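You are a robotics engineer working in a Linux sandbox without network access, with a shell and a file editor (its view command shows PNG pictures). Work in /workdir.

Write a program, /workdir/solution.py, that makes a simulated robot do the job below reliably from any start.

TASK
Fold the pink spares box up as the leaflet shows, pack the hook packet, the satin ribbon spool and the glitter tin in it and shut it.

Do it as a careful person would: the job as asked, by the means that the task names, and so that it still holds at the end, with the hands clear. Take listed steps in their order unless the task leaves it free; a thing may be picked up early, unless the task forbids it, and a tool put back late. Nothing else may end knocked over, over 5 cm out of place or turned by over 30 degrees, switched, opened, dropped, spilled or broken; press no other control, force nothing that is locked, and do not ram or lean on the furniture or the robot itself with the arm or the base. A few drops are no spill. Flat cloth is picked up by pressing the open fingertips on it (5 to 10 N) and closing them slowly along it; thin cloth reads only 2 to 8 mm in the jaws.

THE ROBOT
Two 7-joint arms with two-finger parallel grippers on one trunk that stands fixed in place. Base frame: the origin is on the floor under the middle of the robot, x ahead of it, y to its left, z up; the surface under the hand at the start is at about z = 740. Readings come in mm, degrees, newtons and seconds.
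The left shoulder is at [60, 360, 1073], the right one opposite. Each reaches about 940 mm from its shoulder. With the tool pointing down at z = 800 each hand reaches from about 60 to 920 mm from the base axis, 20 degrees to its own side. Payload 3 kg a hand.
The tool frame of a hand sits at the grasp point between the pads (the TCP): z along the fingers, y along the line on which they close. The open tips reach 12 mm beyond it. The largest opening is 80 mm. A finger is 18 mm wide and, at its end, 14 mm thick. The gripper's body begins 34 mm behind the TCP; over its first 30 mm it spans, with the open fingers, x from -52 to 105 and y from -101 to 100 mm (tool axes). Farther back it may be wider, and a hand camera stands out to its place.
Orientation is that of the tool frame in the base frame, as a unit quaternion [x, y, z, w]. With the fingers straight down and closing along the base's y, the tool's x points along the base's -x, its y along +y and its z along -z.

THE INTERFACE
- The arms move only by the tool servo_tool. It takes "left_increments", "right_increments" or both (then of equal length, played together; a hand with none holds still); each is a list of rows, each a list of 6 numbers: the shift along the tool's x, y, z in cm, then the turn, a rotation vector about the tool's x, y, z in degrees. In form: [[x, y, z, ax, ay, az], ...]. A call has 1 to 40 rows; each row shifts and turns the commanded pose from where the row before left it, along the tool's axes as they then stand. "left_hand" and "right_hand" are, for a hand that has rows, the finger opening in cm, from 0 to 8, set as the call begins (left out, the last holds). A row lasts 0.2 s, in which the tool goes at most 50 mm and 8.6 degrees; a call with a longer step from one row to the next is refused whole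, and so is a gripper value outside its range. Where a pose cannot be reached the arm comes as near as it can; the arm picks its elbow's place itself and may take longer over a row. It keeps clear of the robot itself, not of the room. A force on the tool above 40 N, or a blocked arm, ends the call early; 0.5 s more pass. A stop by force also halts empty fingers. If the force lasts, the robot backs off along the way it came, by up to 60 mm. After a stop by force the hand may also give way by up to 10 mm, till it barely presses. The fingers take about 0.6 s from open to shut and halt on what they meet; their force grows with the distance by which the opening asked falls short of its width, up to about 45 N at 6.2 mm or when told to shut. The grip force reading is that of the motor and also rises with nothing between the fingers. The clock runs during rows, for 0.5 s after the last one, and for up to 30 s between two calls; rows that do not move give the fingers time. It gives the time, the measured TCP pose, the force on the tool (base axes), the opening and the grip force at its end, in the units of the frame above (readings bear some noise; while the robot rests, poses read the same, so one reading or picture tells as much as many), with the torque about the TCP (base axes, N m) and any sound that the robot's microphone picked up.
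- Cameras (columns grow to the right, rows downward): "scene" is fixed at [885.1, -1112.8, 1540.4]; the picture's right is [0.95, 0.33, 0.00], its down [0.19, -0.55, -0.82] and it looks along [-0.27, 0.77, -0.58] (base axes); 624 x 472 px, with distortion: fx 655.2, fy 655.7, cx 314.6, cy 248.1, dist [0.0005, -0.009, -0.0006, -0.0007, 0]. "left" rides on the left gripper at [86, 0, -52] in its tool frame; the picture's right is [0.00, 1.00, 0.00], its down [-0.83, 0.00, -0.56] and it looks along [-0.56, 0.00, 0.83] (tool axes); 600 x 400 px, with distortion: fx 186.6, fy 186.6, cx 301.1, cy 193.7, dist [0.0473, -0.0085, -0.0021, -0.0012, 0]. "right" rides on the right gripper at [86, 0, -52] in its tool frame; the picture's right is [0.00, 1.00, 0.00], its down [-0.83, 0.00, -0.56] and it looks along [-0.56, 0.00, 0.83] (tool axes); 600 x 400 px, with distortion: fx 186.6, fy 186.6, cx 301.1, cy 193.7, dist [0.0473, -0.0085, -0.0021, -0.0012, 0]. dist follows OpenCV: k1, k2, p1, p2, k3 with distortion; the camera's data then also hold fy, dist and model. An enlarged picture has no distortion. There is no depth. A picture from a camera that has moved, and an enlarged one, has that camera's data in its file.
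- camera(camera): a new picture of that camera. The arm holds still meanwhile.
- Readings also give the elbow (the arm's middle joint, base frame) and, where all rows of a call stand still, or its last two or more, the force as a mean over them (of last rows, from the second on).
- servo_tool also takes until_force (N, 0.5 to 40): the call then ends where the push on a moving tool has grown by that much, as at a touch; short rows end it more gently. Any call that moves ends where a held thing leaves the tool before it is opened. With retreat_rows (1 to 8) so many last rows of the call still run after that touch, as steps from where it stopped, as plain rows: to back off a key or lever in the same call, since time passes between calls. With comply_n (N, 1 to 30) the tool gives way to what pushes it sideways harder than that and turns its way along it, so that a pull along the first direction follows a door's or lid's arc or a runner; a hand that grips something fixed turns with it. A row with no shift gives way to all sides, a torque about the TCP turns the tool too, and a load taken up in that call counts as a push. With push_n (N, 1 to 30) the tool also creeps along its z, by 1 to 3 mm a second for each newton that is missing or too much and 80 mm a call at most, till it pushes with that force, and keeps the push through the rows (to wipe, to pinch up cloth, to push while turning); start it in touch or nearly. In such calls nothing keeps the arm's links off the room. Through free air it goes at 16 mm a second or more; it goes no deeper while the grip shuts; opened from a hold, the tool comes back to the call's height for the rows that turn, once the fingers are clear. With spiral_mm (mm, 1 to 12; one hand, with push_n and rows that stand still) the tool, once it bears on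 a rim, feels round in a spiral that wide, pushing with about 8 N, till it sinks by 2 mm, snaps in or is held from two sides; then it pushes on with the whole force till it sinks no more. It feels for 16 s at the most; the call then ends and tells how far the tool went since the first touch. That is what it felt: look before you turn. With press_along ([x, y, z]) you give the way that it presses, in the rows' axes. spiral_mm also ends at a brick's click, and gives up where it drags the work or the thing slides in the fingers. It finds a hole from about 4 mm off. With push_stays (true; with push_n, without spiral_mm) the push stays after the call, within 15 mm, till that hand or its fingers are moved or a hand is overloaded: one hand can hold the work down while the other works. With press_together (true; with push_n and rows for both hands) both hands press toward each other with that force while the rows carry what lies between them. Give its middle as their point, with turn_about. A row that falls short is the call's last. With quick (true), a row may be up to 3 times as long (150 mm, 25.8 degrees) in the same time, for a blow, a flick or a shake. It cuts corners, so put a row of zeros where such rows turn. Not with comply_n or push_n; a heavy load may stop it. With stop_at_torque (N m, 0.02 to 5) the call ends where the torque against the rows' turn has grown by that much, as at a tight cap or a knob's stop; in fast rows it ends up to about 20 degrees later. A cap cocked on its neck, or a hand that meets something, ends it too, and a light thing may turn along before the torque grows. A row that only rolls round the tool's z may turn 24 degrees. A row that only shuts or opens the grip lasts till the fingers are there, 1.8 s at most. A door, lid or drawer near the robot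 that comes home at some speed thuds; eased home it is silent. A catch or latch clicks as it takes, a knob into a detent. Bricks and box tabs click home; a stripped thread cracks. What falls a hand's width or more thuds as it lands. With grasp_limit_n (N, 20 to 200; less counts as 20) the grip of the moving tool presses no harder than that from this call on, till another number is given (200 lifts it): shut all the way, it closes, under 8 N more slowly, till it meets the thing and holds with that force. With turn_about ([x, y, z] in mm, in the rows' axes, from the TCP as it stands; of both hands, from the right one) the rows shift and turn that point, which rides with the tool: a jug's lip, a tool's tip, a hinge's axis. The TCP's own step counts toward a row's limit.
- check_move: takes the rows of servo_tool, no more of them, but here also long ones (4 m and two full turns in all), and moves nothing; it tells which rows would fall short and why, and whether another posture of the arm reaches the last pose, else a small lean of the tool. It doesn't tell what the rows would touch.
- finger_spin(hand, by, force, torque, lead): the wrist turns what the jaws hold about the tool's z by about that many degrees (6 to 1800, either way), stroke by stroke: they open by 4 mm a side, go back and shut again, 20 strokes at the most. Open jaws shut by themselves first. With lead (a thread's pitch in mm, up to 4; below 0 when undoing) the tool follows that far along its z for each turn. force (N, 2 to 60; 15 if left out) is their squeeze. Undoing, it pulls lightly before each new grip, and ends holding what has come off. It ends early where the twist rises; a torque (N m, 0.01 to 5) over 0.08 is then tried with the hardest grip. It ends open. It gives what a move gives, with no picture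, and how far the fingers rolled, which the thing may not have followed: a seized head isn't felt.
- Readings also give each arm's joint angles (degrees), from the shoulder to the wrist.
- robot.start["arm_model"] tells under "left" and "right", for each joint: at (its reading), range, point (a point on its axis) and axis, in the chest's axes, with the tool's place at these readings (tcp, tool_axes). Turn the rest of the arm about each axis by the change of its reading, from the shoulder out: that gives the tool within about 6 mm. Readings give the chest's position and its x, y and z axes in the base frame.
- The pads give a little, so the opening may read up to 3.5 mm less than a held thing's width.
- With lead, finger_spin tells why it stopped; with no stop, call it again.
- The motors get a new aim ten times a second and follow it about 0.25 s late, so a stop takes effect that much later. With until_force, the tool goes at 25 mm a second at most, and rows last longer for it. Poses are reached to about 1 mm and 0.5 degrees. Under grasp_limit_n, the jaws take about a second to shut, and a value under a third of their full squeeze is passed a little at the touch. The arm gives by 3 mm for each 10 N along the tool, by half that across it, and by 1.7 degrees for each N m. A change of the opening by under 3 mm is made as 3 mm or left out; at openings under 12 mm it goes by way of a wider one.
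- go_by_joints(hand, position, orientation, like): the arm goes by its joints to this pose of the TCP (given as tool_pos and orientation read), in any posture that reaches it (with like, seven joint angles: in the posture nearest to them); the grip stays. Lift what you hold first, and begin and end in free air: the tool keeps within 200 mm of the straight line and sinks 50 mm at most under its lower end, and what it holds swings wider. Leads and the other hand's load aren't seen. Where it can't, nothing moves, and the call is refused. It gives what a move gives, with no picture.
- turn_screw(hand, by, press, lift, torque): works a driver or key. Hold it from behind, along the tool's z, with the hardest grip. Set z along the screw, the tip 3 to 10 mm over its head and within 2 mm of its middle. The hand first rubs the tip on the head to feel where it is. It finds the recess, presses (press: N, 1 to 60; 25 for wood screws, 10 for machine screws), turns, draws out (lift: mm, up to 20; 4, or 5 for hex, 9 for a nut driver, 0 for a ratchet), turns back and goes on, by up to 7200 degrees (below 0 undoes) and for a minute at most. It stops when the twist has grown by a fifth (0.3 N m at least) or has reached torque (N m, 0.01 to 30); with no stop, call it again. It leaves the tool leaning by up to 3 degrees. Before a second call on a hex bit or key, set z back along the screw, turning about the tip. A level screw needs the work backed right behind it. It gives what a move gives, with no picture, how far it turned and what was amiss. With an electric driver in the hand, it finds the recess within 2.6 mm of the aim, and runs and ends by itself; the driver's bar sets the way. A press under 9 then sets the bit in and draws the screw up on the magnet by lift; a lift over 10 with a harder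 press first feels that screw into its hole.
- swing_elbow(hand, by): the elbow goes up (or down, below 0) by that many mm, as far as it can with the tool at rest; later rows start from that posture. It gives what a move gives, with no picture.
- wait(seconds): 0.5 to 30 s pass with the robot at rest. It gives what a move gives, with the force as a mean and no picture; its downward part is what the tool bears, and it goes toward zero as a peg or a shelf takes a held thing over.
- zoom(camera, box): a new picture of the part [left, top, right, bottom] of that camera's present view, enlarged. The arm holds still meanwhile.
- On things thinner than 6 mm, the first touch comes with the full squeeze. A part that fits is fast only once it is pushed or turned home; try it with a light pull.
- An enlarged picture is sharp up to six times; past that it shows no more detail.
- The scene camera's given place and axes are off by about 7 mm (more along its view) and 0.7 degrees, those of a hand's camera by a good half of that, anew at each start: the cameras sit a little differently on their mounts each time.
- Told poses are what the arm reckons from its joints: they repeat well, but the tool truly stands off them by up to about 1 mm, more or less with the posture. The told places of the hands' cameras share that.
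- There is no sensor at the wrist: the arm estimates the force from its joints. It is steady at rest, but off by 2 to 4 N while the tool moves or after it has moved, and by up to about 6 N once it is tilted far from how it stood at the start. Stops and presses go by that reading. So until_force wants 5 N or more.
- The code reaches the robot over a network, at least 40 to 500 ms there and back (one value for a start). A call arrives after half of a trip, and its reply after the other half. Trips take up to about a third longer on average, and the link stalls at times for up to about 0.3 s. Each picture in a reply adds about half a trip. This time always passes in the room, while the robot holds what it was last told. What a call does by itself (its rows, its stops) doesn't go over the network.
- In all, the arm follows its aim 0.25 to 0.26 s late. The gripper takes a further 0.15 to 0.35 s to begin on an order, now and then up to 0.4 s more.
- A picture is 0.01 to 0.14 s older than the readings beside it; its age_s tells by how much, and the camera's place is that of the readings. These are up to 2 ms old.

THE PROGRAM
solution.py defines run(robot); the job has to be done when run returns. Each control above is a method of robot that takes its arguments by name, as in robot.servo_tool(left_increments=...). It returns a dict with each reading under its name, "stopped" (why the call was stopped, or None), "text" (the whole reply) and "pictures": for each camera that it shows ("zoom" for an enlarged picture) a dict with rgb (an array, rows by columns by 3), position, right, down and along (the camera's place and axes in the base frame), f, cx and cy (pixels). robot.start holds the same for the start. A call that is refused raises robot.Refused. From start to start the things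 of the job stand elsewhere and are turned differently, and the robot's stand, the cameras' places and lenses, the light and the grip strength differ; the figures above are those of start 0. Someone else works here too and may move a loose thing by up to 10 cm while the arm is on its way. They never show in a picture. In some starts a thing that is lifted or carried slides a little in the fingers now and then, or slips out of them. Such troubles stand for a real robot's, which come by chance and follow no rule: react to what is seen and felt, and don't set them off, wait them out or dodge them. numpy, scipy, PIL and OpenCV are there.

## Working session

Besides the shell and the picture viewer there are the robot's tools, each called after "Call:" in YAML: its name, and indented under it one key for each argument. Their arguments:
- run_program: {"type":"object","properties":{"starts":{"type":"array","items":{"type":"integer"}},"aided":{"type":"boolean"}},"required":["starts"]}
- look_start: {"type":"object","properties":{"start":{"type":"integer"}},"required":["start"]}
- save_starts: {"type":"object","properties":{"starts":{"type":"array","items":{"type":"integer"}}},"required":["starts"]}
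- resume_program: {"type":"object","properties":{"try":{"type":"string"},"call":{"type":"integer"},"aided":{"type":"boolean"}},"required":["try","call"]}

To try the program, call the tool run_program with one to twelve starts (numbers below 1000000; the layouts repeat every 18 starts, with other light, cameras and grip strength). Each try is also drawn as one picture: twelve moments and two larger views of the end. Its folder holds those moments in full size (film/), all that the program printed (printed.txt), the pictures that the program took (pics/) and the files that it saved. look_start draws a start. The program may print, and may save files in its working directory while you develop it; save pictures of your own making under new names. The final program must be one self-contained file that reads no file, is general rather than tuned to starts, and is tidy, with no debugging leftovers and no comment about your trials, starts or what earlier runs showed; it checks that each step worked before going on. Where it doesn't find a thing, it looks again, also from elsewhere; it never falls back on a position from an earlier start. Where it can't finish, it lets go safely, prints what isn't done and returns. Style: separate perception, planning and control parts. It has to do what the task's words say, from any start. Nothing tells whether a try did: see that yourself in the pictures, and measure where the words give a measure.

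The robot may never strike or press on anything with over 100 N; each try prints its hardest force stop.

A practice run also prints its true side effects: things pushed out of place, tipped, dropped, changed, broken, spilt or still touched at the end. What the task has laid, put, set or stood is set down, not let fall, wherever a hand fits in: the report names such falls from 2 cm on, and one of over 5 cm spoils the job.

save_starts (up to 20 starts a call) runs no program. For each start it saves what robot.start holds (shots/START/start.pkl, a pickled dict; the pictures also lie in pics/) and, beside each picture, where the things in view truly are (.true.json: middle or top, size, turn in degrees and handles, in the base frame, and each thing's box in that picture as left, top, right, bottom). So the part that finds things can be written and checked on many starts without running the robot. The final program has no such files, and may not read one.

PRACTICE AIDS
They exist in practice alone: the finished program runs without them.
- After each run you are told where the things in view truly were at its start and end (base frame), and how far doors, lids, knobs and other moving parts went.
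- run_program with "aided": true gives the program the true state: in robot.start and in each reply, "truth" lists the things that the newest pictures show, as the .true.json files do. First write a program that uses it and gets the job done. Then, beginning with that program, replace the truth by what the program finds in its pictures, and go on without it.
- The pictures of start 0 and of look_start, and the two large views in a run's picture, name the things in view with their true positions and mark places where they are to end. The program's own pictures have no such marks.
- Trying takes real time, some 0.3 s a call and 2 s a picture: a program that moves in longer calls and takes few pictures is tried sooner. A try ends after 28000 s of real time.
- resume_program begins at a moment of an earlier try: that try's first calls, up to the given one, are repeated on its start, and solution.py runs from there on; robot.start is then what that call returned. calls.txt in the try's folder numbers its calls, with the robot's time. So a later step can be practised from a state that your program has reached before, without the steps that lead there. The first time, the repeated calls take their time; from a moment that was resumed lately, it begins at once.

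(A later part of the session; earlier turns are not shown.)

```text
truly, parts that move: pink spares box left front ear turns from 90 (shut) to 0 (open) degrees: -0 at the start, -54.9 to 147.2 on the way, 89.6 at the end; pink spares box inner wall turns from 90 (shut) to 0 (open) degrees: -0 at the start, -0 to 135.4 on the way, 101.1 at the end; pink spares box wall top turns from 90 (shut) to 0 (open) degrees: -0 at the start, -0 to 79.5 on the way, 77.9 at the end; pink spares box front wall turns from 90 (shut) to 0 (open) degrees: -0 at the start, -0.1 to 90.5 on the way, 89.6 at the end; pink spares box left side turns from 90 (shut) to 0 (open) degrees: -0 at the start, -0 to 156 on the way, 89.2 at the end; pink spares box lid flap turns from 90 (shut) to 0 (open) degrees: -0 at the start, -0 to 101.7 on the way, 87.8 at the end; pink spares box lid turns from 90 (shut) to 0 (open) degrees: -0 at the start, -0.7 to 91.9 on the way, 91.9 at the end; pink spares box right lid wing turns from 90 (shut) to 0 (open) degrees: 0 at the start, 0 to 154.5 on the way, 89.6 at the end

start 23: the program ran to its end; ended at 1197 s after 539 calls; force stops 1, the hardest at 40 N; side effects: none; picture: runs/067_start23/film.png
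truly, at the start (base frame, mm): pink spares box middle [528.0, 190.0, 741.0], turned 77.0 degrees; hook packet middle [822.0, 362.0, 749.0], turned 4.0 degrees; pink spares box inside top [527.0, 191.0, 743.0], turned 77.0 degrees; satin ribbon spool middle [581.0, 377.0, 749.0], turned 13.0 degrees; glitter tin middle [690.0, 328.0, 749.0], turned -58.0 degrees; box leaflet middle [590.0, 534.0, 873.0], turned 0.0 degrees; pink spares box right back ear middle [463.0, 320.0, 741.0], turned to 0.0 degrees (shut 90.0, open 0.0); pink spares box right lid wing middle [372.0, 328.0, 741.0], turned to 0.0 degrees (shut 90.0, open 0.0); pink spares box left side middle [504.0, 81.0, 741.0], turned to -0.0 degrees (shut 90.0, open 0.0); pink spares box left front ear middle [594.0, 61.0, 741.0], turned to -0.0 degrees (shut 90.0, open 0.0); pink spares box right side middle [553.0, 300.0, 741.0], turned to -0.0 degrees (shut 90.0, open 0.0); pink spares box left back ear middle [414.0, 101.0, 741.0], turned to 0.0 degrees (shut 90.0, open 0.0); pink spares box front wall middle [618.0, 170.0, 741.0], turned to -0.0 degrees (shut 90.0, open 0.0); pink spares box wall top middle [646.0, 164.0, 741.0], turned to -0.0 degrees (shut 90.0, open 0.0); pink spares box inner wall middle [674.0, 158.0, 741.0], turned to -0.0 degrees (shut 90.0, open 0.0); pink spares box back wall middle [438.0, 210.0, 741.0], turned to -0.0 degrees (shut 90.0, open 0.0)
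truly, at the end (base frame, mm): pink spares box middle [523.0, 190.0, 741.0], turned 99.0 degrees; pink spares box right lid wing middle [506.0, 270.0, 774.0], turned to 90.1 degrees (shut 90.0, open 0.0); pink spares box lid middle [516.0, 189.0, 793.0], turned to 92.1 degrees (shut 90.0, open 0.0); pink spares box right side middle [509.0, 276.0, 767.0], turned to 89.2 degrees (shut 90.0, open 0.0); pink spares box back wall middle [456.0, 179.0, 767.0], turned to 87.5 degrees (shut 90.0, open 0.0); pink spares box wall top middle [586.0, 200.0, 793.0], turned to 81.1 degrees (shut 90.0, open 0.0); pink spares box lid flap middle [578.0, 199.0, 772.0], turned to 87.5 degrees (shut 90.0, open 0.0); pink spares box inner wall middle [582.0, 200.0, 768.0], turned to 98.0 degrees (shut 90.0, open 0.0); pink spares box front wall middle [589.0, 201.0, 767.0], turned to 89.5 degrees (shut 90.0, open 0.0); box leaflet middle [590.0, 534.0, 873.0], turned 0.0 degrees; pink spares box left lid wing middle [532.0, 108.0, 774.0], turned to 90.0 degrees (shut 90.0, open 0.0); pink spares box left side middle [537.0, 104.0, 767.0], turned to 89.2 degrees (shut 90.0, open 0.0)
truly, parts that move: pink spares box right back ear turns from 90 (shut) to 0 (open) degrees: 0 at the start, -57.2 to 142.7 on the way, 89.5 at the end; pink spares box right lid wing turns from 90 (shut) to 0 (open) degrees: 0 at the start, 0 to 155 on the way, 90.1 at the end; pink spares box left side turns from 90 (shut) to 0 (open) degrees: -0 at the start, -0 to 156.3 on the way, 89.2 at the end; pink spares box left front ear turns from 90 (shut) to 0 (open) degrees: -0 at the start, -55.4 to 143 on the way, 89.6 at the end; pink spares box right side turns from 90 (shut) to 0 (open) degrees: -0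 at the start, -0 to 156.2 on the way, 89.2 at the end; pink spares box left back ear turns from 90 (shut) to 0 (open) degrees: 0 at the start, -63.6 to 146.2 on the way, 89.5 at the end; pink spares box front wall turns from 90 (shut) to 0 (open) degrees: -0 at the start, -0.1 to 90.6 on the way, 89.5 at the end; pink spares box wall top turns from 90 (shut) to 0 (open) degrees: -0 at the start, -0 to 83.6 on the way, 81.1 at the end

start 24: the program ran to its end; ended at 1103 s after 543 calls; force stops 5, the hardest at 40 N; side effects: none; picture: runs/067_start24/film.png
truly, at the start (base frame, mm): pink spares box middle [585.0, -196.0, 741.0], turned 70.0 degrees; hook packet middle [818.0, -153.0, 749.0], turned -144.0 degrees; pink spares box inside top [583.0, -195.0, 743.0], turned 70.0 degrees; satin ribbon spool middle [575.0, 57.0, 749.0], turned -163.0 degrees; glitter tin middle [711.0, -16.0, 749.0], turned 64.0 degrees; pink spares box left back ear middle [460.0, -269.0, 741.0], turned to 0.0 degrees (shut 90.0, open 0.0); pink spares box left side middle [546.0, -301.0, 741.0], turned to -0.0 degrees (shut 90.0, open 0.0); pink spares box back wall middle [499.0, -164.0, 741.0], turned to -0.0 degrees (shut 90.0, open 0.0); pink spares box left lid wing middle [379.0, -227.0, 741.0], turned to 0.0 degrees (shut 90.0, open 0.0); pink spares box lid middle [417.0, -133.0, 741.0], turned to -0.0 degrees (shut 90.0, open 0.0); pink spares box left front ear middle [633.0, -333.0, 741.0], turned to -0.0 degrees (shut 90.0, open 0.0); pink spares box front wall middle [672.0, -228.0, 741.0], turned to -0.0 degrees (shut 90.0, open 0.0); pink spares box wall top middle [699.0, -238.0, 741.0], turned to -0.0 degrees (shut 90.0, open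 0.0); pink spares box lid flap middle [340.0, -105.0, 741.0], turned to 0.0 degrees (shut 90.0, open 0.0); pink spares box right back ear middle [538.0, -59.0, 741.0], turned to 0.0 degrees (shut 90.0, open 0.0); pink spares box right side middle [624.0, -90.0, 741.0], turned to -0.0 degrees (shut 90.0, open 0.0)
truly, at the end (base frame, mm): pink spares box middle [590.0, -166.0, 741.0], turned 65.0 degrees; pink spares box inside top [588.0, -165.0, 743.0], turned 65.0 degrees; pink spares box left lid wing middle [551.0, -239.0, 774.0], turned to 89.8 degrees (shut 90.0, open 0.0); pink spares box left side middle [553.0, -245.0, 767.0], turned to 89.2 degrees (shut 90.0, open 0.0); pink spares box lid middle [583.0, -163.0, 793.0], turned to 92.0 degrees (shut 90.0, open 0.0); pink spares box back wall middle [528.0, -137.0, 767.0], turned to 87.5 degrees (shut 90.0, open 0.0); pink spares box wall top middle [647.0, -193.0, 793.0], turned to 81.3 degrees (shut 90.0, open 0.0); pink spares box lid flap middle [640.0, -189.0, 772.0], turned to 87.6 degrees (shut 90.0, open 0.0); pink spares box inner wall middle [644.0, -191.0, 768.0], turned to 97.8 degrees (shut 90.0, open 0.0); pink spares box front wall middle [650.0, -194.0, 767.0], turned to 89.5 degrees (shut 90.0, open 0.0); pink spares box right back ear middle [557.0, -86.0, 767.0], turned to 89.5 degrees (shut 90.0, open 0.0); pink spares box right lid wing middle [621.0, -90.0, 774.0], turned to 89.6 degrees (shut 90.0, open 0.0); pink spares box right front ear middle [672.0, -141.0, 767.0], turned to 89.6 degrees (shut 90.0, open 0.0); pink spares box right side middle [627.0, -87.0, 767.0], turned to 89.2 degrees (shut 90.0, open 0.0); orange reel cap middle [700.0, -439.0, 749.0], turned 45.0 degrees
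truly, parts that move: pink spares box left back ear turns from 90 (shut) to 0 (open) degrees: 0 at the start, -63.5 to 145.4 on the way, 89.5 at the end; pink spares box left side turns from 90 (shut) to 0 (open) degrees: -0 at the start, -0 to 156.4 on the way, 89.2 at the end; pink spares box back wall turns from 90 (shut) to 0 (open) degrees: -0 at the start, -3.4 to 88.7 on the way, 87.5 at the end; pink spares box left lid wing turns from 90 (shut) to 0 (open) degrees: 0 at the start, 0 to 155.3 on the way, 89.8 at the end; pink spares box lid turns from 90 (shut) to 0 (open) degrees: -0 at the start, -0.6 to 92 on the way, 92 at the end; pink spares box left front ear turns from 90 (shut) to 0 (open) degrees: -0 at the start, -55.4 to 147 on the way, 89.6 at the end; pink spares box front wall turns from 90 (shut) to 0 (open) degrees: -0 at the start, -0.2 to 90.6 on the way, 89.5 at the end; pink spares box wall top turns from 90 (shut) to 0 (open) degrees: -0 at the start, -0 to 83.2 on the way, 81.3 at the end

start 26: the program ran to its end; ended at 1196 s after 664 calls; force stops 3, the hardest at 40 N; side effects: none; picture: runs/067_start26/film.png
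truly, at the start (base frame, mm): pink spares box middle [607.0, -263.0, 741.0], turned 60.0 degrees; hook packet middle [849.0, -236.0, 749.0], turned -31.0 degrees; pink spares box inside top [605.0, -262.0, 743.0], turned 60.0 degrees; satin ribbon spool middle [697.0, -89.0, 749.0], turned 65.0 degrees; glitter tin middle [767.0, -152.0, 749.0], turned -45.0 degrees; pink spares box left side middle [550.0, -360.0, 741.0], turned to -0.0 degrees (shut 90.0, open 0.0); pink spares box left back ear middle [471.0, -313.0, 741.0], turned to 0.0 degrees (shut 90.0, open 0.0); pink spares box right lid wing middle [501.0, -84.0, 741.0], turned to 0.0 degrees (shut 90.0, open 0.0); pink spares box lid flap middle [381.0, -131.0, 741.0], turned to 0.0 degrees (shut 90.0, open 0.0); pink spares box left front ear middle [630.0, -407.0, 741.0], turned to -0.0 degrees (shut 90.0, open 0.0); pink spares box left lid wing middle [398.0, -258.0, 741.0], turned to 0.0 degrees (shut 90.0, open 0.0); pink spares box lid middle [452.0, -172.0, 741.0], turned to -0.0 degrees (shut 90.0, open 0.0); pink spares box back wall middle [527.0, -216.0, 741.0], turned to -0.0 degrees (shut 90.0, open 0.0); pink spares box right back ear middle [584.0, -120.0, 741.0], turned to 0.0 degrees (shut 90.0, open 0.0); pink spares box front wall middle [686.0, -310.0, 741.0], turned to -0.0 degrees (shut 90.0, open 0.0); pink spares box wall top middle [711.0, -325.0, 741.0], turned to -0.0 degrees (shut 90.0, open 0.0)
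truly, at the end (base frame, mm): pink spares box middle [605.0, -154.0, 741.0], turned 62.0 degrees; pink spares box inside top [604.0, -153.0, 743.0], turned 62.0 degrees; satin ribbon spool middle [616.0, -178.0, 752.0], turned 154.0 degrees; pink spares box left lid wing middle [563.0, -224.0, 776.0], turned to 89.8 degrees (shut 90.0, open 0.0); pink spares box left side middle [564.0, -231.0, 767.0], turned to 89.1 degrees (shut 90.0, open 0.0); pink spares box lid middle [599.0, -150.0, 794.0], turned to 90.8 degrees (shut 90.0, open 0.0); pink spares box back wall middle [545.0, -122.0, 767.0], turned to 87.4 degrees (shut 90.0, open 0.0); pink spares box wall top middle [661.0, -184.0, 793.0], turned to 77.1 degrees (shut 90.0, open 0.0); pink spares box lid flap middle [654.0, -180.0, 775.0], turned to 88.6 degrees (shut 90.0, open 0.0); pink spares box inner wall middle [658.0, -182.0, 769.0], turned to 101.9 degrees (shut 90.0, open 0.0); pink spares box front wall middle [664.0, -185.0, 767.0], turned to 89.6 degrees (shut 90.0, open 0.0); pink spares box right back ear middle [577.0, -72.0, 767.0], turned to 89.5 degrees (shut 90.0, open 0.0); pink spares box right lid wing middle [640.0, -80.0, 776.0], turned to 89.9 degrees (shut 90.0, open 0.0); pink spares box right front ear middle [688.0, -133.0, 767.0], turned to 89.6 degrees (shut 90.0, open 0.0); pink spares box right side middle [646.0, -77.0, 767.0], turned to 89.1 degrees (shut 90.0, open 0.0)
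truly, parts that move: pink spares box left side turns from 90 (shut) to 0 (open) degrees: -0 at the start, -0 to 156.3 on the way, 89.1 at the end; pink spares box left back ear turns from 90 (shut) to 0 (open) degrees: 0 at the start, -57.4 to 145.1 on the way, 89.5 at the end; pink spares box right lid wing turns from 90 (shut) to 0 (open) degrees: 0 at the start, 0 to 154.7 on the way, 89.9 at the end; pink spares box lid flap turns from 90 (shut) to 0 (open) degrees: 0 at the start, 0 to 107.1 on the way, 88.6 at the end; pink spares box left front ear turns from 90 (shut) to 0 (open) degrees: -0 at the start, -57 to 146.7 on the way, 89.6 at the end; pink spares box left lid wing turns from 90 (shut) to 0 (open) degrees: 0 at the start, 0 to 154.6 on the way, 89.8 at the end; pink spares box lid turns from 90 (shut) to 0 (open) degrees: -0 at the start, -1.9 to 90.8 on the way, 90.8 at the end; pink spares box back wall turns from 90 (shut) to 0 (open) degrees: -0 at the start, -2.2 to 88.5 on the way, 87.4 at the end

start 29: the program ran to its end; ended at 1081 s after 546 calls; force stops 3, the hardest at 40 N; side effects: none; picture: runs/067_start29/film.png
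truly, at the start (base frame, mm): pink spares box middle [656.0, -163.0, 741.0], turned 38.0 degrees; hook packet middle [830.0, -40.0, 749.0], turned 38.0 degrees; pink spares box inside top [655.0, -162.0, 743.0], turned 38.0 degrees; satin ribbon spool middle [747.0, 46.0, 749.0], turned 81.0 degrees; glitter tin middle [901.0, -94.0, 749.0], turned -113.0 degrees; pink spares box left back ear middle [511.0, -161.0, 741.0], turned to 0.0 degrees (shut 90.0, open 0.0); pink spares box left side middle [568.0, -233.0, 741.0], turned to -0.0 degrees (shut 90.0, open 0.0); pink spares box left lid wing middle [464.0, -83.0, 741.0], turned to 0.0 degrees (shut 90.0, open 0.0); pink spares box left front ear middle [626.0, -305.0, 741.0], turned to -0.0 degrees (shut 90.0, open 0.0); box leaflet middle [865.0, 172.0, 873.0], turned -45.0 degrees; pink spares box back wall middle [599.0, -91.0, 741.0], turned to -0.0 degrees (shut 90.0, open 0.0); pink spares box lid middle [545.0, -22.0, 741.0], turned to -0.0 degrees (shut 90.0, open 0.0); pink spares box front wall middle [713.0, -235.0, 741.0], turned to -0.0 degrees (shut 90.0, open 0.0); pink spares box wall top middle [731.0, -258.0, 741.0], turned to -0.0 degrees (shut 90.0, open 0.0); pink spares box right lid wing middle [622.0, 43.0, 741.0], turned to 0.0 degrees (shut 90.0, open 0.0); pink spares box lid flap middle [493.0, 42.0, 741.0], turned to 0.0 degrees (shut 90.0, open 0.0)
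truly, at the end (base frame, mm): pink spares box middle [630.0, -138.0, 741.0], turned 36.0 degrees; pink spares box inside top [629.0, -136.0, 743.0], turned 36.0 degrees; pink spares box left lid wing middle [562.0, -183.0, 774.0], turned to 89.9 degrees (shut 90.0, open 0.0); pink spares box left side middle [560.0, -189.0, 767.0], turned to 89.3 degrees (shut 90.0, open 0.0); pink spares box left front ear middle [621.0, -223.0, 767.0], turned to 89.6 degrees (shut 90.0, open 0.0); pink spares box left back ear middle [545.0, -121.0, 767.0], turned to 89.5 degrees (shut 90.0, open 0.0); pink spares box lid middle [626.0, -132.0, 792.0], turned to 92.5 degrees (shut 90.0, open 0.0); pink spares box wall top middle [668.0, -189.0, 793.0], turned to 83.5 degrees (shut 90.0, open 0.0); pink spares box lid flap middle [663.0, -182.0, 771.0], turned to 87.2 degrees (shut 90.0, open 0.0); pink spares box inner wall middle [665.0, -186.0, 768.0], turned to 95.7 degrees (shut 90.0, open 0.0); pink spares box front wall middle [670.0, -191.0, 767.0], turned to 89.5 degrees (shut 90.0, open 0.0); pink spares box back wall middle [590.0, -83.0, 767.0], turned to 87.5 degrees (shut 90.0, open 0.0)
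truly, parts that move: pink spares box left back ear turns from 90 (shut) to 0 (open) degrees: 0 at the start, -57.8 to 146.5 on the way, 89.5 at the end; pink spares box left side turns from 90 (shut) to 0 (open) degrees: -0 at the start, -0 to 156.4 on the way, 89.3 at the end; pink spares box left lid wing turns from 90 (shut) to 0 (open) degrees: 0 at the start, 0 to 155.8 on the way, 89.9 at the end; pink spares box left front ear turns from 90 (shut) to 0 (open) degrees: -0 at the start, -56.9 to 146.4 on the way, 89.6 at the end; pink spares box back wall turns from 90 (shut) to 0 (open) degrees: -0 at the start, -3.6 to 87.5 on the way, 87.5 at the end; pink spares box lid turns from 90 (shut) to 0 (open) degrees: -0 at the start, -0.1 to 92.5 on the way, 92.5 at the end; pink spares box front wall turns from 90 (shut) to 0 (open) degrees: -0 at the start, -0.1 to 90.6 on the way, 89.5 at the end; pink spares box wall top turns from 90 (shut) to 0 (open) degrees: -0 at the start, -0 to 85.5 on the way, 83.5 at the end

start 30: the program ran to its end; ended at 986 s after 523 calls; force stops 2, the hardest at 40 N; side effects: none; picture: runs/067_start30/film.png
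truly, at the start (base frame, mm): pink spares box middle [577.0, -263.0, 741.0], turned 79.0 degrees; hook packet middle [820.0, -224.0, 749.0], turned 51.0 degrees; pink spares box inside top [575.0, -263.0, 743.0], turned 79.0 degrees; satin ribbon spool middle [582.0, -18.0, 749.0], turned -137.0 degrees; glitter tin middle [704.0, -90.0, 749.0], turned -34.0 degrees; pink spares box left back ear middle [464.0, -354.0, 741.0], turned to 0.0 degrees (shut 90.0, open 0.0); pink spares box left side middle [554.0, -373.0, 741.0], turned to -0.0 degrees (shut 90.0, open 0.0); pink spares box left lid wing middle [378.0, -326.0, 741.0], turned to 0.0 degrees (shut 90.0, open 0.0); pink spares box back wall middle [486.0, -245.0, 741.0], turned to -0.0 degrees (shut 90.0, open 0.0); box leaflet middle [805.0, 17.0, 873.0], turned -46.0 degrees; pink spares box lid middle [401.0, -227.0, 741.0], turned to -0.0 degrees (shut 90.0, open 0.0); pink spares box left front ear middle [645.0, -391.0, 741.0], turned to -0.0 degrees (shut 90.0, open 0.0); pink spares box front wall middle [667.0, -281.0, 741.0], turned to -0.0 degrees (shut 90.0, open 0.0); pink spares box lid flap middle [320.0, -211.0, 741.0], turned to 0.0 degrees (shut 90.0, open 0.0); pink spares box right back ear middle [509.0, -135.0, 741.0], turned to 0.0 degrees (shut 90.0, open 0.0); pink spares box right lid wing middle [418.0, -128.0, 741.0], turned to 0.0 degrees (shut 90.0, open 0.0)
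truly, at the end (base frame, mm): pink spares box middle [545.0, -217.0, 741.0], turned 77.0 degrees; pink spares box inside top [544.0, -217.0, 743.0], turned 77.0 degrees; pink spares box lid middle [538.0, -216.0, 793.0], turned to 91.7 degrees (shut 90.0, open 0.0); pink spares box left lid wing middle [522.0, -296.0, 774.0], turned to 90.0 degrees (shut 90.0, open 0.0); pink spares box left side middle [525.0, -302.0, 767.0], turned to 89.2 degrees (shut 90.0, open 0.0); pink spares box back wall middle [480.0, -202.0, 767.0], turned to 87.5 degrees (shut 90.0, open 0.0); pink spares box wall top middle [607.0, -232.0, 793.0], turned to 74.8 degrees (shut 90.0, open 0.0); pink spares box lid flap middle [599.0, -230.0, 773.0], turned to 87.9 degrees (shut 90.0, open 0.0); pink spares box right back ear middle [497.0, -146.0, 767.0], turned to 89.6 degrees (shut 90.0, open 0.0); pink spares box inner wall middle [604.0, -231.0, 769.0], turned to 104.1 degrees (shut 90.0, open 0.0); pink spares box front wall middle [610.0, -233.0, 767.0], turned to 89.7 degrees (shut 90.0, open 0.0); pink spares box right lid wing middle [561.0, -137.0, 774.0], turned to 90.1 degrees (shut 90.0, open 0.0); pink spares box right side middle [566.0, -133.0, 767.0], turned to 89.2 degrees (shut 90.0, open 0.0); pink spares box right front ear middle [620.0, -176.0, 767.0], turned to 89.6 degrees (shut 90.0, open 0.0)
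truly, parts that move: pink spares box left back ear turns from 90 (shut) to 0 (open) degrees: 0 at the start, -64.3 to 143.1 on the way, 89.5 at the end; pink spares box left side turns from 90 (shut) to 0 (open) degrees: -0 at the start, -0 to 156.6 on the way, 89.2 at the end; pink spares box left lid wing turns from 90 (shut) to 0 (open) degrees: 0 at the start, 0 to 154.9 on the way, 90 at the end; pink spares box back wall turns from 90 (shut) to 0 (open) degrees: -0 at the start, -3 to 87.7 on the way, 87.5 at the end; pink spares box lid turns from 90 (shut) to 0 (open) degrees: -0 at the start, -0.4 to 91.7 on the way, 91.7 at the end; pink spares box left front ear turns from 90 (shut) to 0 (open) degrees: -0 at the start, -56 to 147 on the way, 89.6 at the end; pink spares box front wall turns from 90 (shut) to 0 (open) degrees: -0 at the start, -0.1 to 90.6 on the way, 89.7 at the end; pink spares box lid flap turns from 90 (shut) to 0 (open) degrees: 0 at the start, 0 to 108.2 on the way, 87.9 at the end

start 31: the program did not end by itself; ended at 75 s after 39 calls; force stops 0; side effects: none; picture: runs/067_start31/film.png
truly, at the start (base frame, mm): pink spares box middle [622.0, -192.0, 741.0], turned 51.0 degrees; hook packet middle [785.0, -81.0, 749.0], turned -70.0 degrees; pink spares box inside top [621.0, -191.0, 743.0], turned 51.0 degrees; satin ribbon spool middle [731.0, 1.0, 749.0], turned -166.0 degrees; glitter tin middle [866.0, -118.0, 749.0], turned 18.0 degrees; pink spares box left back ear middle [480.0, -220.0, 741.0], turned to 0.0 degrees (shut 90.0, open 0.0); pink spares box left side middle [551.0, -279.0, 741.0], turned to -0.0 degrees (shut 90.0, open 0.0); pink spares box left lid wing middle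 [417.0, -154.0, 741.0], turned to 0.0 degrees (shut 90.0, open 0.0); pink spares box right lid wing middle [546.0, 2.0, 741.0], turned to 0.0 degrees (shut 90.0, open 0.0); pink spares box left front ear middle [622.0, -337.0, 741.0], turned to -0.0 degrees (shut 90.0, open 0.0); pink spares box lid flap middle [420.0, -26.0, 741.0], turned to 0.0 degrees (shut 90.0, open 0.0); pink spares box back wall middle [551.0, -133.0, 741.0], turned to -0.0 degrees (shut 90.0, open 0.0); pink spares box lid middle [484.0, -78.0, 741.0], turned to -0.0 degrees (shut 90.0, open 0.0); pink spares box right back ear middle [622.0, -47.0, 741.0], turned to 0.0 degrees (shut 90.0, open 0.0); pink spares box front wall middle [693.0, -251.0, 741.0], turned to -0.0 degrees (shut 90.0, open 0.0); pink spares box wall top middle [716.0, -269.0, 741.0], turned to -0.0 degrees (shut 90.0, open 0.0)
truly, at the end (base frame, mm): pink spares box middle [622.0, -192.0, 741.0], turned 51.0 degrees; hook packet middle [785.0, -81.0, 749.0], turned -70.0 degrees; pink spares box inside top [621.0, -191.0, 743.0], turned 51.0 degrees; satin ribbon spool middle [731.0, 1.0, 749.0], turned -166.0 degrees; glitter tin middle [866.0, -118.0, 749.0], turned 18.0 degrees; pink spares box back wall middle [551.0, -133.0, 741.0], turned to -0.0 degrees (shut 90.0, open 0.0); pink spares box lid middle [484.0, -78.0, 741.0], turned to -0.0 degrees (shut 90.0, open 0.0); pink spares box left back ear middle [480.0, -220.0, 741.0], turned to 0.0 degrees (shut 90.0, open 0.0); pink spares box right back ear middle [622.0, -47.0, 741.0], turned to 0.0 degrees (shut 90.0, open 0.0); pink spares box left lid wing middle [417.0, -154.0, 741.0], turned to 0.0 degrees (shut 90.0, open 0.0); pink spares box right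 lid wing middle [546.0, 2.0, 741.0], turned to 0.0 degrees (shut 90.0, open 0.0); pink spares box left side middle [551.0, -279.0, 741.0], turned to -0.0 degrees (shut 90.0, open 0.0); pink spares box right side middle [693.0, -106.0, 741.0], turned to -0.0 degrees (shut 90.0, open 0.0); pink spares box lid flap middle [420.0, -26.0, 741.0], turned to 0.0 degrees (shut 90.0, open 0.0); pink spares box front wall middle [693.0, -251.0, 741.0], turned to -0.0 degrees (shut 90.0, open 0.0); pink spares box wall top middle [716.0, -269.0, 741.0], turned to -0.0 degrees (shut 90.0, open 0.0)
truly, parts that move: pink spares box left back ear turns from 90 (shut) to 0 (open) degrees: 0 at the start, 0 to 0 on the way, 0 at the end; pink spares box left side turns from 90 (shut) to 0 (open) degrees: -0 at the start, -0 to -0 on the way, -0 at the end; pink spares box left lid wing turns from 90 (shut) to 0 (open) degrees: 0 at the start, 0 to 0 on the way, 0 at the end; pink spares box right lid wing turns from 90 (shut) to 0 (open) degrees: 0 at the start, 0 to 0 on the way, 0 at the end; pink spares box left front ear turns from 90 (shut) to 0 (open) degrees: -0 at the start, -0 to -0 on the way, -0 at the end; pink spares box lid flap turns from 90 (shut) to 0 (open) degrees: 0 at the start, 0 to 0 on the way, 0 at the end; pink spares box back wall turns from 90 (shut) to 0 (open) degrees: -0 at the start, -0 to -0 on the way, -0 at the end; pink spares box lid turns from 90 (shut) to 0 (open) degrees: -0 at the start, -0 to -0 on the way, -0 at the end

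start 32: the program ran to its end; ended at 1172 s after 561 calls; force stops 2, the hardest at 40 N; side effects: none; picture: runs/067_start32/film.png
truly, at the start (base frame, mm): pink spares box middle [461.0, -176.0, 741.0], turned -146.0 degrees; hook packet middle [780.0, -233.0, 749.0], turned 150.0 degrees; pink spares box inside top [462.0, -178.0, 743.0], turned -146.0 degrees; satin ribbon spool middle [636.0, -33.0, 749.0], turned 144.0 degrees; glitter tin middle [749.0, -150.0, 749.0], turned -91.0 degrees; pink spares box left front ear middle [502.0, -37.0, 741.0], turned to -0.0 degrees (shut 90.0, open 0.0); pink spares box inner wall middle [377.0, -52.0, 741.0], turned to -0.0 degrees (shut 90.0, open 0.0); pink spares box wall top middle [393.0, -76.0, 741.0], turned to -0.0 degrees (shut 90.0, open 0.0); pink spares box front wall middle [409.0, -100.0, 741.0], turned to -0.0 degrees (shut 90.0, open 0.0); pink spares box left side middle [554.0, -113.0, 741.0], turned to -0.0 degrees (shut 90.0, open 0.0); pink spares box right back ear middle [420.0, -315.0, 741.0], turned to 0.0 degrees (shut 90.0, open 0.0); pink spares box back wall middle [513.0, -253.0, 741.0], turned to -0.0 degrees (shut 90.0, open 0.0); pink spares box right lid wing middle [480.0, -384.0, 741.0], turned to 0.0 degrees (shut 90.0, open 0.0); pink spares box right side middle [368.0, -239.0, 741.0], turned to -0.0 degrees (shut 90.0, open 0.0); pink spares box lid middle [562.0, -325.0, 741.0], turned to -0.0 degrees (shut 90.0, open 0.0); pink spares box left back ear middle [605.0, -189.0, 741.0], turned to 0.0 degrees (shut 90.0, open 0.0)
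truly, at the end (base frame, mm): pink spares box middle [466.0, -138.0, 741.0], turned -147.0 degrees; pink spares box lid middle [470.0, -144.0, 792.0], turned to 92.6 degrees (shut 90.0, open 0.0); pink spares box right lid wing middle [400.0, -186.0, 773.0], turned to 89.4 degrees (shut 90.0, open 0.0); pink spares box back wall middle [503.0, -194.0, 767.0], turned to 87.5 degrees (shut 90.0, open 0.0); pink spares box right side middle [394.0, -185.0, 767.0], turned to 89.3 degrees (shut 90.0, open 0.0); pink spares box wall top middle [431.0, -84.0, 793.0], turned to 82.3 degrees (shut 90.0, open 0.0); pink spares box lid flap middle [436.0, -91.0, 771.0], turned to 87.1 degrees (shut 90.0, open 0.0); pink spares box inner wall middle [434.0, -88.0, 768.0], turned to 96.8 degrees (shut 90.0, open 0.0); pink spares box left lid wing middle [537.0, -96.0, 773.0], turned to 89.9 degrees (shut 90.0, open 0.0); pink spares box front wall middle [430.0, -82.0, 767.0], turned to 89.5 degrees (shut 90.0, open 0.0); pink spares box left side middle [539.0, -90.0, 767.0], turned to 89.3 degrees (shut 90.0, open 0.0); orange reel cap middle [665.0, -474.0, 749.0], turned 45.0 degrees
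truly, parts that move: pink spares box left front ear turns from 90 (shut) to 0 (open) degrees: -0 at the start, -56.7 to 144.3 on the way, 89.6 at the end; pink spares box inner wall turns from 90 (shut) to 0 (open) degrees: -0 at the start, -0 to 134.1 on the way, 96.8 at the end; pink spares box wall top turns from 90 (shut) to 0 (open) degrees: -0 at the start, -0 to 83.8 on the way, 82.3 at the end; pink spares box front wall turns from 90 (shut) to 0 (open) degrees: -0 at the start, -0.2 to 90.6 on the way, 89.5 at the end; pink spares box left side turns from 90 (shut) to 0 (open) degrees: -0 at the start, -0 to 156.2 on the way, 89.3 at the end; pink spares box right back ear turns from 90 (shut) to 0 (open) degrees: 0 at the start, -59.6 to 147.6 on the way, 89.6 at the end; pink spares box back wall turns from 90 (shut) to 0 (open) degrees: -0 at the start, -3.3 to 87.5 on the way, 87.5 at the end; pink spares box right lid wing turns from 90 (shut) to 0 (open) degrees: 0 at the start, 0 to 154.2 on the way, 89.4 at the end

start 33: the program ran to its end; ended at 1072 s after 532 calls; force stops 2, the hardest at 40 N; side effects: none; picture: runs/067_start33/film.png
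truly, at the start (base frame, mm): pink spares box middle [591.0, -201.0, 741.0], turned 70.0 degrees; hook packet middle [794.0, -109.0, 749.0], turned -37.0 degrees; pink spares box inside top [590.0, -200.0, 743.0], turned 70.0 degrees; satin ribbon spool middle [623.0, 26.0, 749.0], turned 12.0 degrees; glitter tin middle [697.0, -11.0, 749.0], turned -34.0 degrees; pink spares box left side middle [553.0, -306.0, 741.0], turned to -0.0 degrees (shut 90.0, open 0.0); pink spares box left front ear middle [640.0, -337.0, 741.0], turned to -0.0 degrees (shut 90.0, open 0.0); pink spares box left back ear middle [467.0, -275.0, 741.0], turned to 0.0 degrees (shut 90.0, open 0.0); pink spares box right lid wing middle [454.0, -44.0, 741.0], turned to 0.0 degrees (shut 90.0, open 0.0); orange reel cap middle [700.0, -438.0, 749.0], turned 45.0 degrees; pink spares box right back ear middle [543.0, -64.0, 741.0], turned to 0.0 degrees (shut 90.0, open 0.0); teal bobbin middle [742.0, -396.0, 746.0], turned 45.0 degrees; pink spares box front wall middle [678.0, -232.0, 741.0], turned to -0.0 degrees (shut 90.0, open 0.0); pink spares box wall top middle [705.0, -242.0, 741.0], turned to -0.0 degrees (shut 90.0, open 0.0); pink spares box back wall middle [505.0, -169.0, 741.0], turned to -0.0 degrees (shut 90.0, open 0.0); pink spares box left lid wing middle [386.0, -234.0, 741.0], turned to 0.0 degrees (shut 90.0, open 0.0)
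truly, at the end (base frame, mm): pink spares box middle [597.0, -153.0, 741.0], turned 70.0 degrees; pink spares box inside top [595.0, -152.0, 743.0], turned 70.0 degrees; pink spares box left lid wing middle [565.0, -229.0, 775.0], turned to 89.6 degrees (shut 90.0, open 0.0); pink spares box left side middle [567.0, -234.0, 767.0], turned to 89.2 degrees (shut 90.0, open 0.0); pink spares box lid middle [590.0, -150.0, 793.0], turned to 91.7 degrees (shut 90.0, open 0.0); pink spares box back wall middle [533.0, -130.0, 767.0], turned to 87.4 degrees (shut 90.0, open 0.0); pink spares box wall top middle [657.0, -175.0, 793.0], turned to 81.0 degrees (shut 90.0, open 0.0); pink spares box lid flap middle [649.0, -172.0, 773.0], turned to 87.9 degrees (shut 90.0, open 0.0); pink spares box inner wall middle [653.0, -173.0, 768.0], turned to 98.1 degrees (shut 90.0, open 0.0); pink spares box front wall middle [660.0, -176.0, 767.0], turned to 89.5 degrees (shut 90.0, open 0.0); pink spares box right back ear middle [557.0, -76.0, 767.0], turned to 89.5 degrees (shut 90.0, open 0.0); pink spares box right lid wing middle [621.0, -75.0, 775.0], turned to 90.0 degrees (shut 90.0, open 0.0); pink spares box right side middle [627.0, -71.0, 767.0], turned to 89.2 degrees (shut 90.0, open 0.0); pink spares box right front ear middle [676.0, -121.0, 767.0], turned to 89.6 degrees (shut 90.0, open 0.0); orange reel cap middle [700.0, -438.0, 749.0], turned 45.0 degrees
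truly, parts that move: pink spares box left side turns from 90 (shut) to 0 (open) degrees: -0 at the start, -0 to 156.6 on the way, 89.2 at the end; pink spares box left front ear turns from 90 (shut) to 0 (open) degrees: -0 at the start, -56 to 146.2 on the way, 89.6 at the end; pink spares box left back ear turns from 90 (shut) to 0 (open) degrees: 0 at the start, -64.3 to 146.2 on the way, 89.5 at the end; pink spares box right lid wing turns from 90 (shut) to 0 (open) degrees: 0 at the start, 0 to 156 on the way, 90 at the end; pink spares box right back ear turns from 90 (shut) to 0 (open) degrees: 0 at the start, -57 to 143.4 on the way, 89.5 at the end; pink spares box front wall turns from 90 (shut) to 0 (open) degrees: -0 at the start, -0.2 to 90.6 on the way, 89.5 at the end; pink spares box wall top turns from 90 (shut) to 0 (open) degrees: -0 at the start, -0 to 83.3 on the way, 81 at the end; pink spares box back wall turns from 90 (shut) to 0 (open) degrees: -0 at the start, -2.8 to 88 on the way, 87.4 at the end

start 34: the program ran to its end; ended at 943 s after 494 calls; force stops 1, the hardest at 40 N; side effects: none; picture: runs/067_start34/film.png
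truly, at the start (base frame, mm): pink spares box middle [641.0, -160.0, 741.0], turned 38.0 degrees; hook packet middle [920.0, -186.0, 749.0], turned -121.0 degrees; pink spares box inside top [640.0, -158.0, 743.0], turned 38.0 degrees; satin ribbon spool middle [776.0, -9.0, 749.0], turned -44.0 degrees; glitter tin middle [826.0, -74.0, 749.0], turned 60.0 degrees; pink spares box left side middle [553.0, -229.0, 741.0], turned to -0.0 degrees (shut 90.0, open 0.0); pink spares box left back ear middle [496.0, -157.0, 741.0], turned to 0.0 degrees (shut 90.0, open 0.0); pink spares box left front ear middle [610.0, -302.0, 741.0], turned to -0.0 degrees (shut 90.0, open 0.0); pink spares box left lid wing middle [448.0, -80.0, 741.0], turned to 0.0 degrees (shut 90.0, open 0.0); pink spares box lid flap middle [478.0, 45.0, 741.0], turned to -0.0 degrees (shut 90.0, open 0.0); pink spares box right lid wing middle [607.0, 46.0, 741.0], turned to 0.0 degrees (shut 90.0, open 0.0); pink spares box back wall middle [583.0, -87.0, 741.0], turned to -0.0 degrees (shut 90.0, open 0.0); pink spares box lid middle [529.0, -19.0, 741.0], turned to -0.0 degrees (shut 90.0, open 0.0); pink spares box front wall middle [698.0, -232.0, 741.0], turned to -0.0 degrees (shut 90.0, open 0.0); pink spares box wall top middle [716.0, -255.0, 741.0], turned to -0.0 degrees (shut 90.0, open 0.0); pink spares box inner wall middle [734.0, -277.0, 741.0], turned to -0.0 degrees (shut 90.0, open 0.0)
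truly, at the end (base frame, mm): pink spares box middle [637.0, -120.0, 741.0], turned 38.0 degrees; pink spares box inside top [636.0, -119.0, 743.0], turned 38.0 degrees; pink spares box left lid wing middle [570.0, -167.0, 774.0], turned to 90.0 degrees (shut 90.0, open 0.0); pink spares box left side middle [569.0, -173.0, 767.0], turned to 89.2 degrees (shut 90.0, open 0.0); pink spares box left front ear middle [631.0, -205.0, 767.0], turned to 89.6 degrees (shut 90.0, open 0.0); pink spares box left back ear middle [552.0, -105.0, 767.0], turned to 89.6 degrees (shut 90.0, open 0.0); pink spares box lid middle [633.0, -114.0, 793.0], turned to 91.7 degrees (shut 90.0, open 0.0); pink spares box wall top middle [676.0, -170.0, 793.0], turned to 77.8 degrees (shut 90.0, open 0.0); pink spares box lid flap middle [671.0, -163.0, 773.0], turned to 87.9 degrees (shut 90.0, open 0.0); pink spares box inner wall middle [674.0, -167.0, 769.0], turned to 101.3 degrees (shut 90.0, open 0.0); pink spares box front wall middle [678.0, -173.0, 767.0], turned to 89.6 degrees (shut 90.0, open 0.0); pink spares box back wall middle [596.0, -66.0, 767.0], turned to 87.4 degrees (shut 90.0, open 0.0)
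truly, parts that move: pink spares box left side turns from 90 (shut) to 0 (open) degrees: -0 at the start, -0 to 156.5 on the way, 89.2 at the end; pink spares box left back ear turns from 90 (shut) to 0 (open) degrees: 0 at the start, -58.9 to 145.2 on the way, 89.6 at the end; pink spares box left front ear turns from 90 (shut) to 0 (open) degrees: -0 at the start, -56.7 to 146.9 on the way, 89.6 at the end; pink spares box left lid wing turns from 90 (shut) to 0 (open) degrees: 0 at the start, 0 to 156.2 on the way, 90 at the end; pink spares box lid flap turns from 90 (shut) to 0 (open) degrees: -0 at the start, -0 to 102.6 on the way, 87.9 at the end; pink spares box right lid wing turns from 90 (shut) to 0 (open) degrees: 0 at the start, 0 to 156.8 on the way, 90 at the end; pink spares box back wall turns from 90 (shut) to 0 (open) degrees: -0 at the start, -3.2 to 87.4 on the way, 87.4 at the end; pink spares box lid turns from 90 (shut) to 0 (open) degrees: -0 at the start, -0.6 to 91.7 on the way, 91.7 at the end
```

```bash
cd /workdir; ls runs | tail -15; for s in 19 31; do echo == $s; ls runs/067_start$s; tail -20 runs/067_start$s/printed.txt; tail -5 runs/067_start$s/log.txt; tail -5 runs/067_start$s/calls.txt; done; free -m; wc -l src/*
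```

```text
066_start6
066_start8
066_start9
067_start19
067_start20
067_start22
067_start23
067_start24
067_start26
067_start29
067_start30
067_start31
067_start32
067_start33
067_start34
== 19
calls.log
calls.txt
data.pkl
film
film.png
log.txt
pics
printed.txt
solution.py
world.pkl
#14 7s room 8 off 1.8 [540 85 68] h[-3 1] s[1 0] g[-3 0] 3
45 72.8 s camera
46 74.5 s servo_tool
47 76.4 s go_by_joints
48 84.1 s servo_tool
49 84.2 s camera
== 31
calls.log
calls.txt
data.pkl
film
film.png
log.txt
pics
printed.txt
solution.py
world.pkl
#14 10s room 8 off 4.3 [619 -194 51] h[-2 -3] s[-2 -1] g[-5 -2] 3
35 66.8 s servo_tool
36 67.0 s camera
37 69.2 s go_by_joints
38 74.8 s servo_tool
39 75.1 s camera
               total        used        free      shared  buff/cache   available
Mem:            3984         368        3363          13         482        3616
Swap:              0           0           0
   382 src/a_geom.py
   252 src/b_see.py
   136 src/b_world.py
   751 src/c_plan.py
   204 src/d_ctrl.py
   338 src/e_job.py
  2063 total
```

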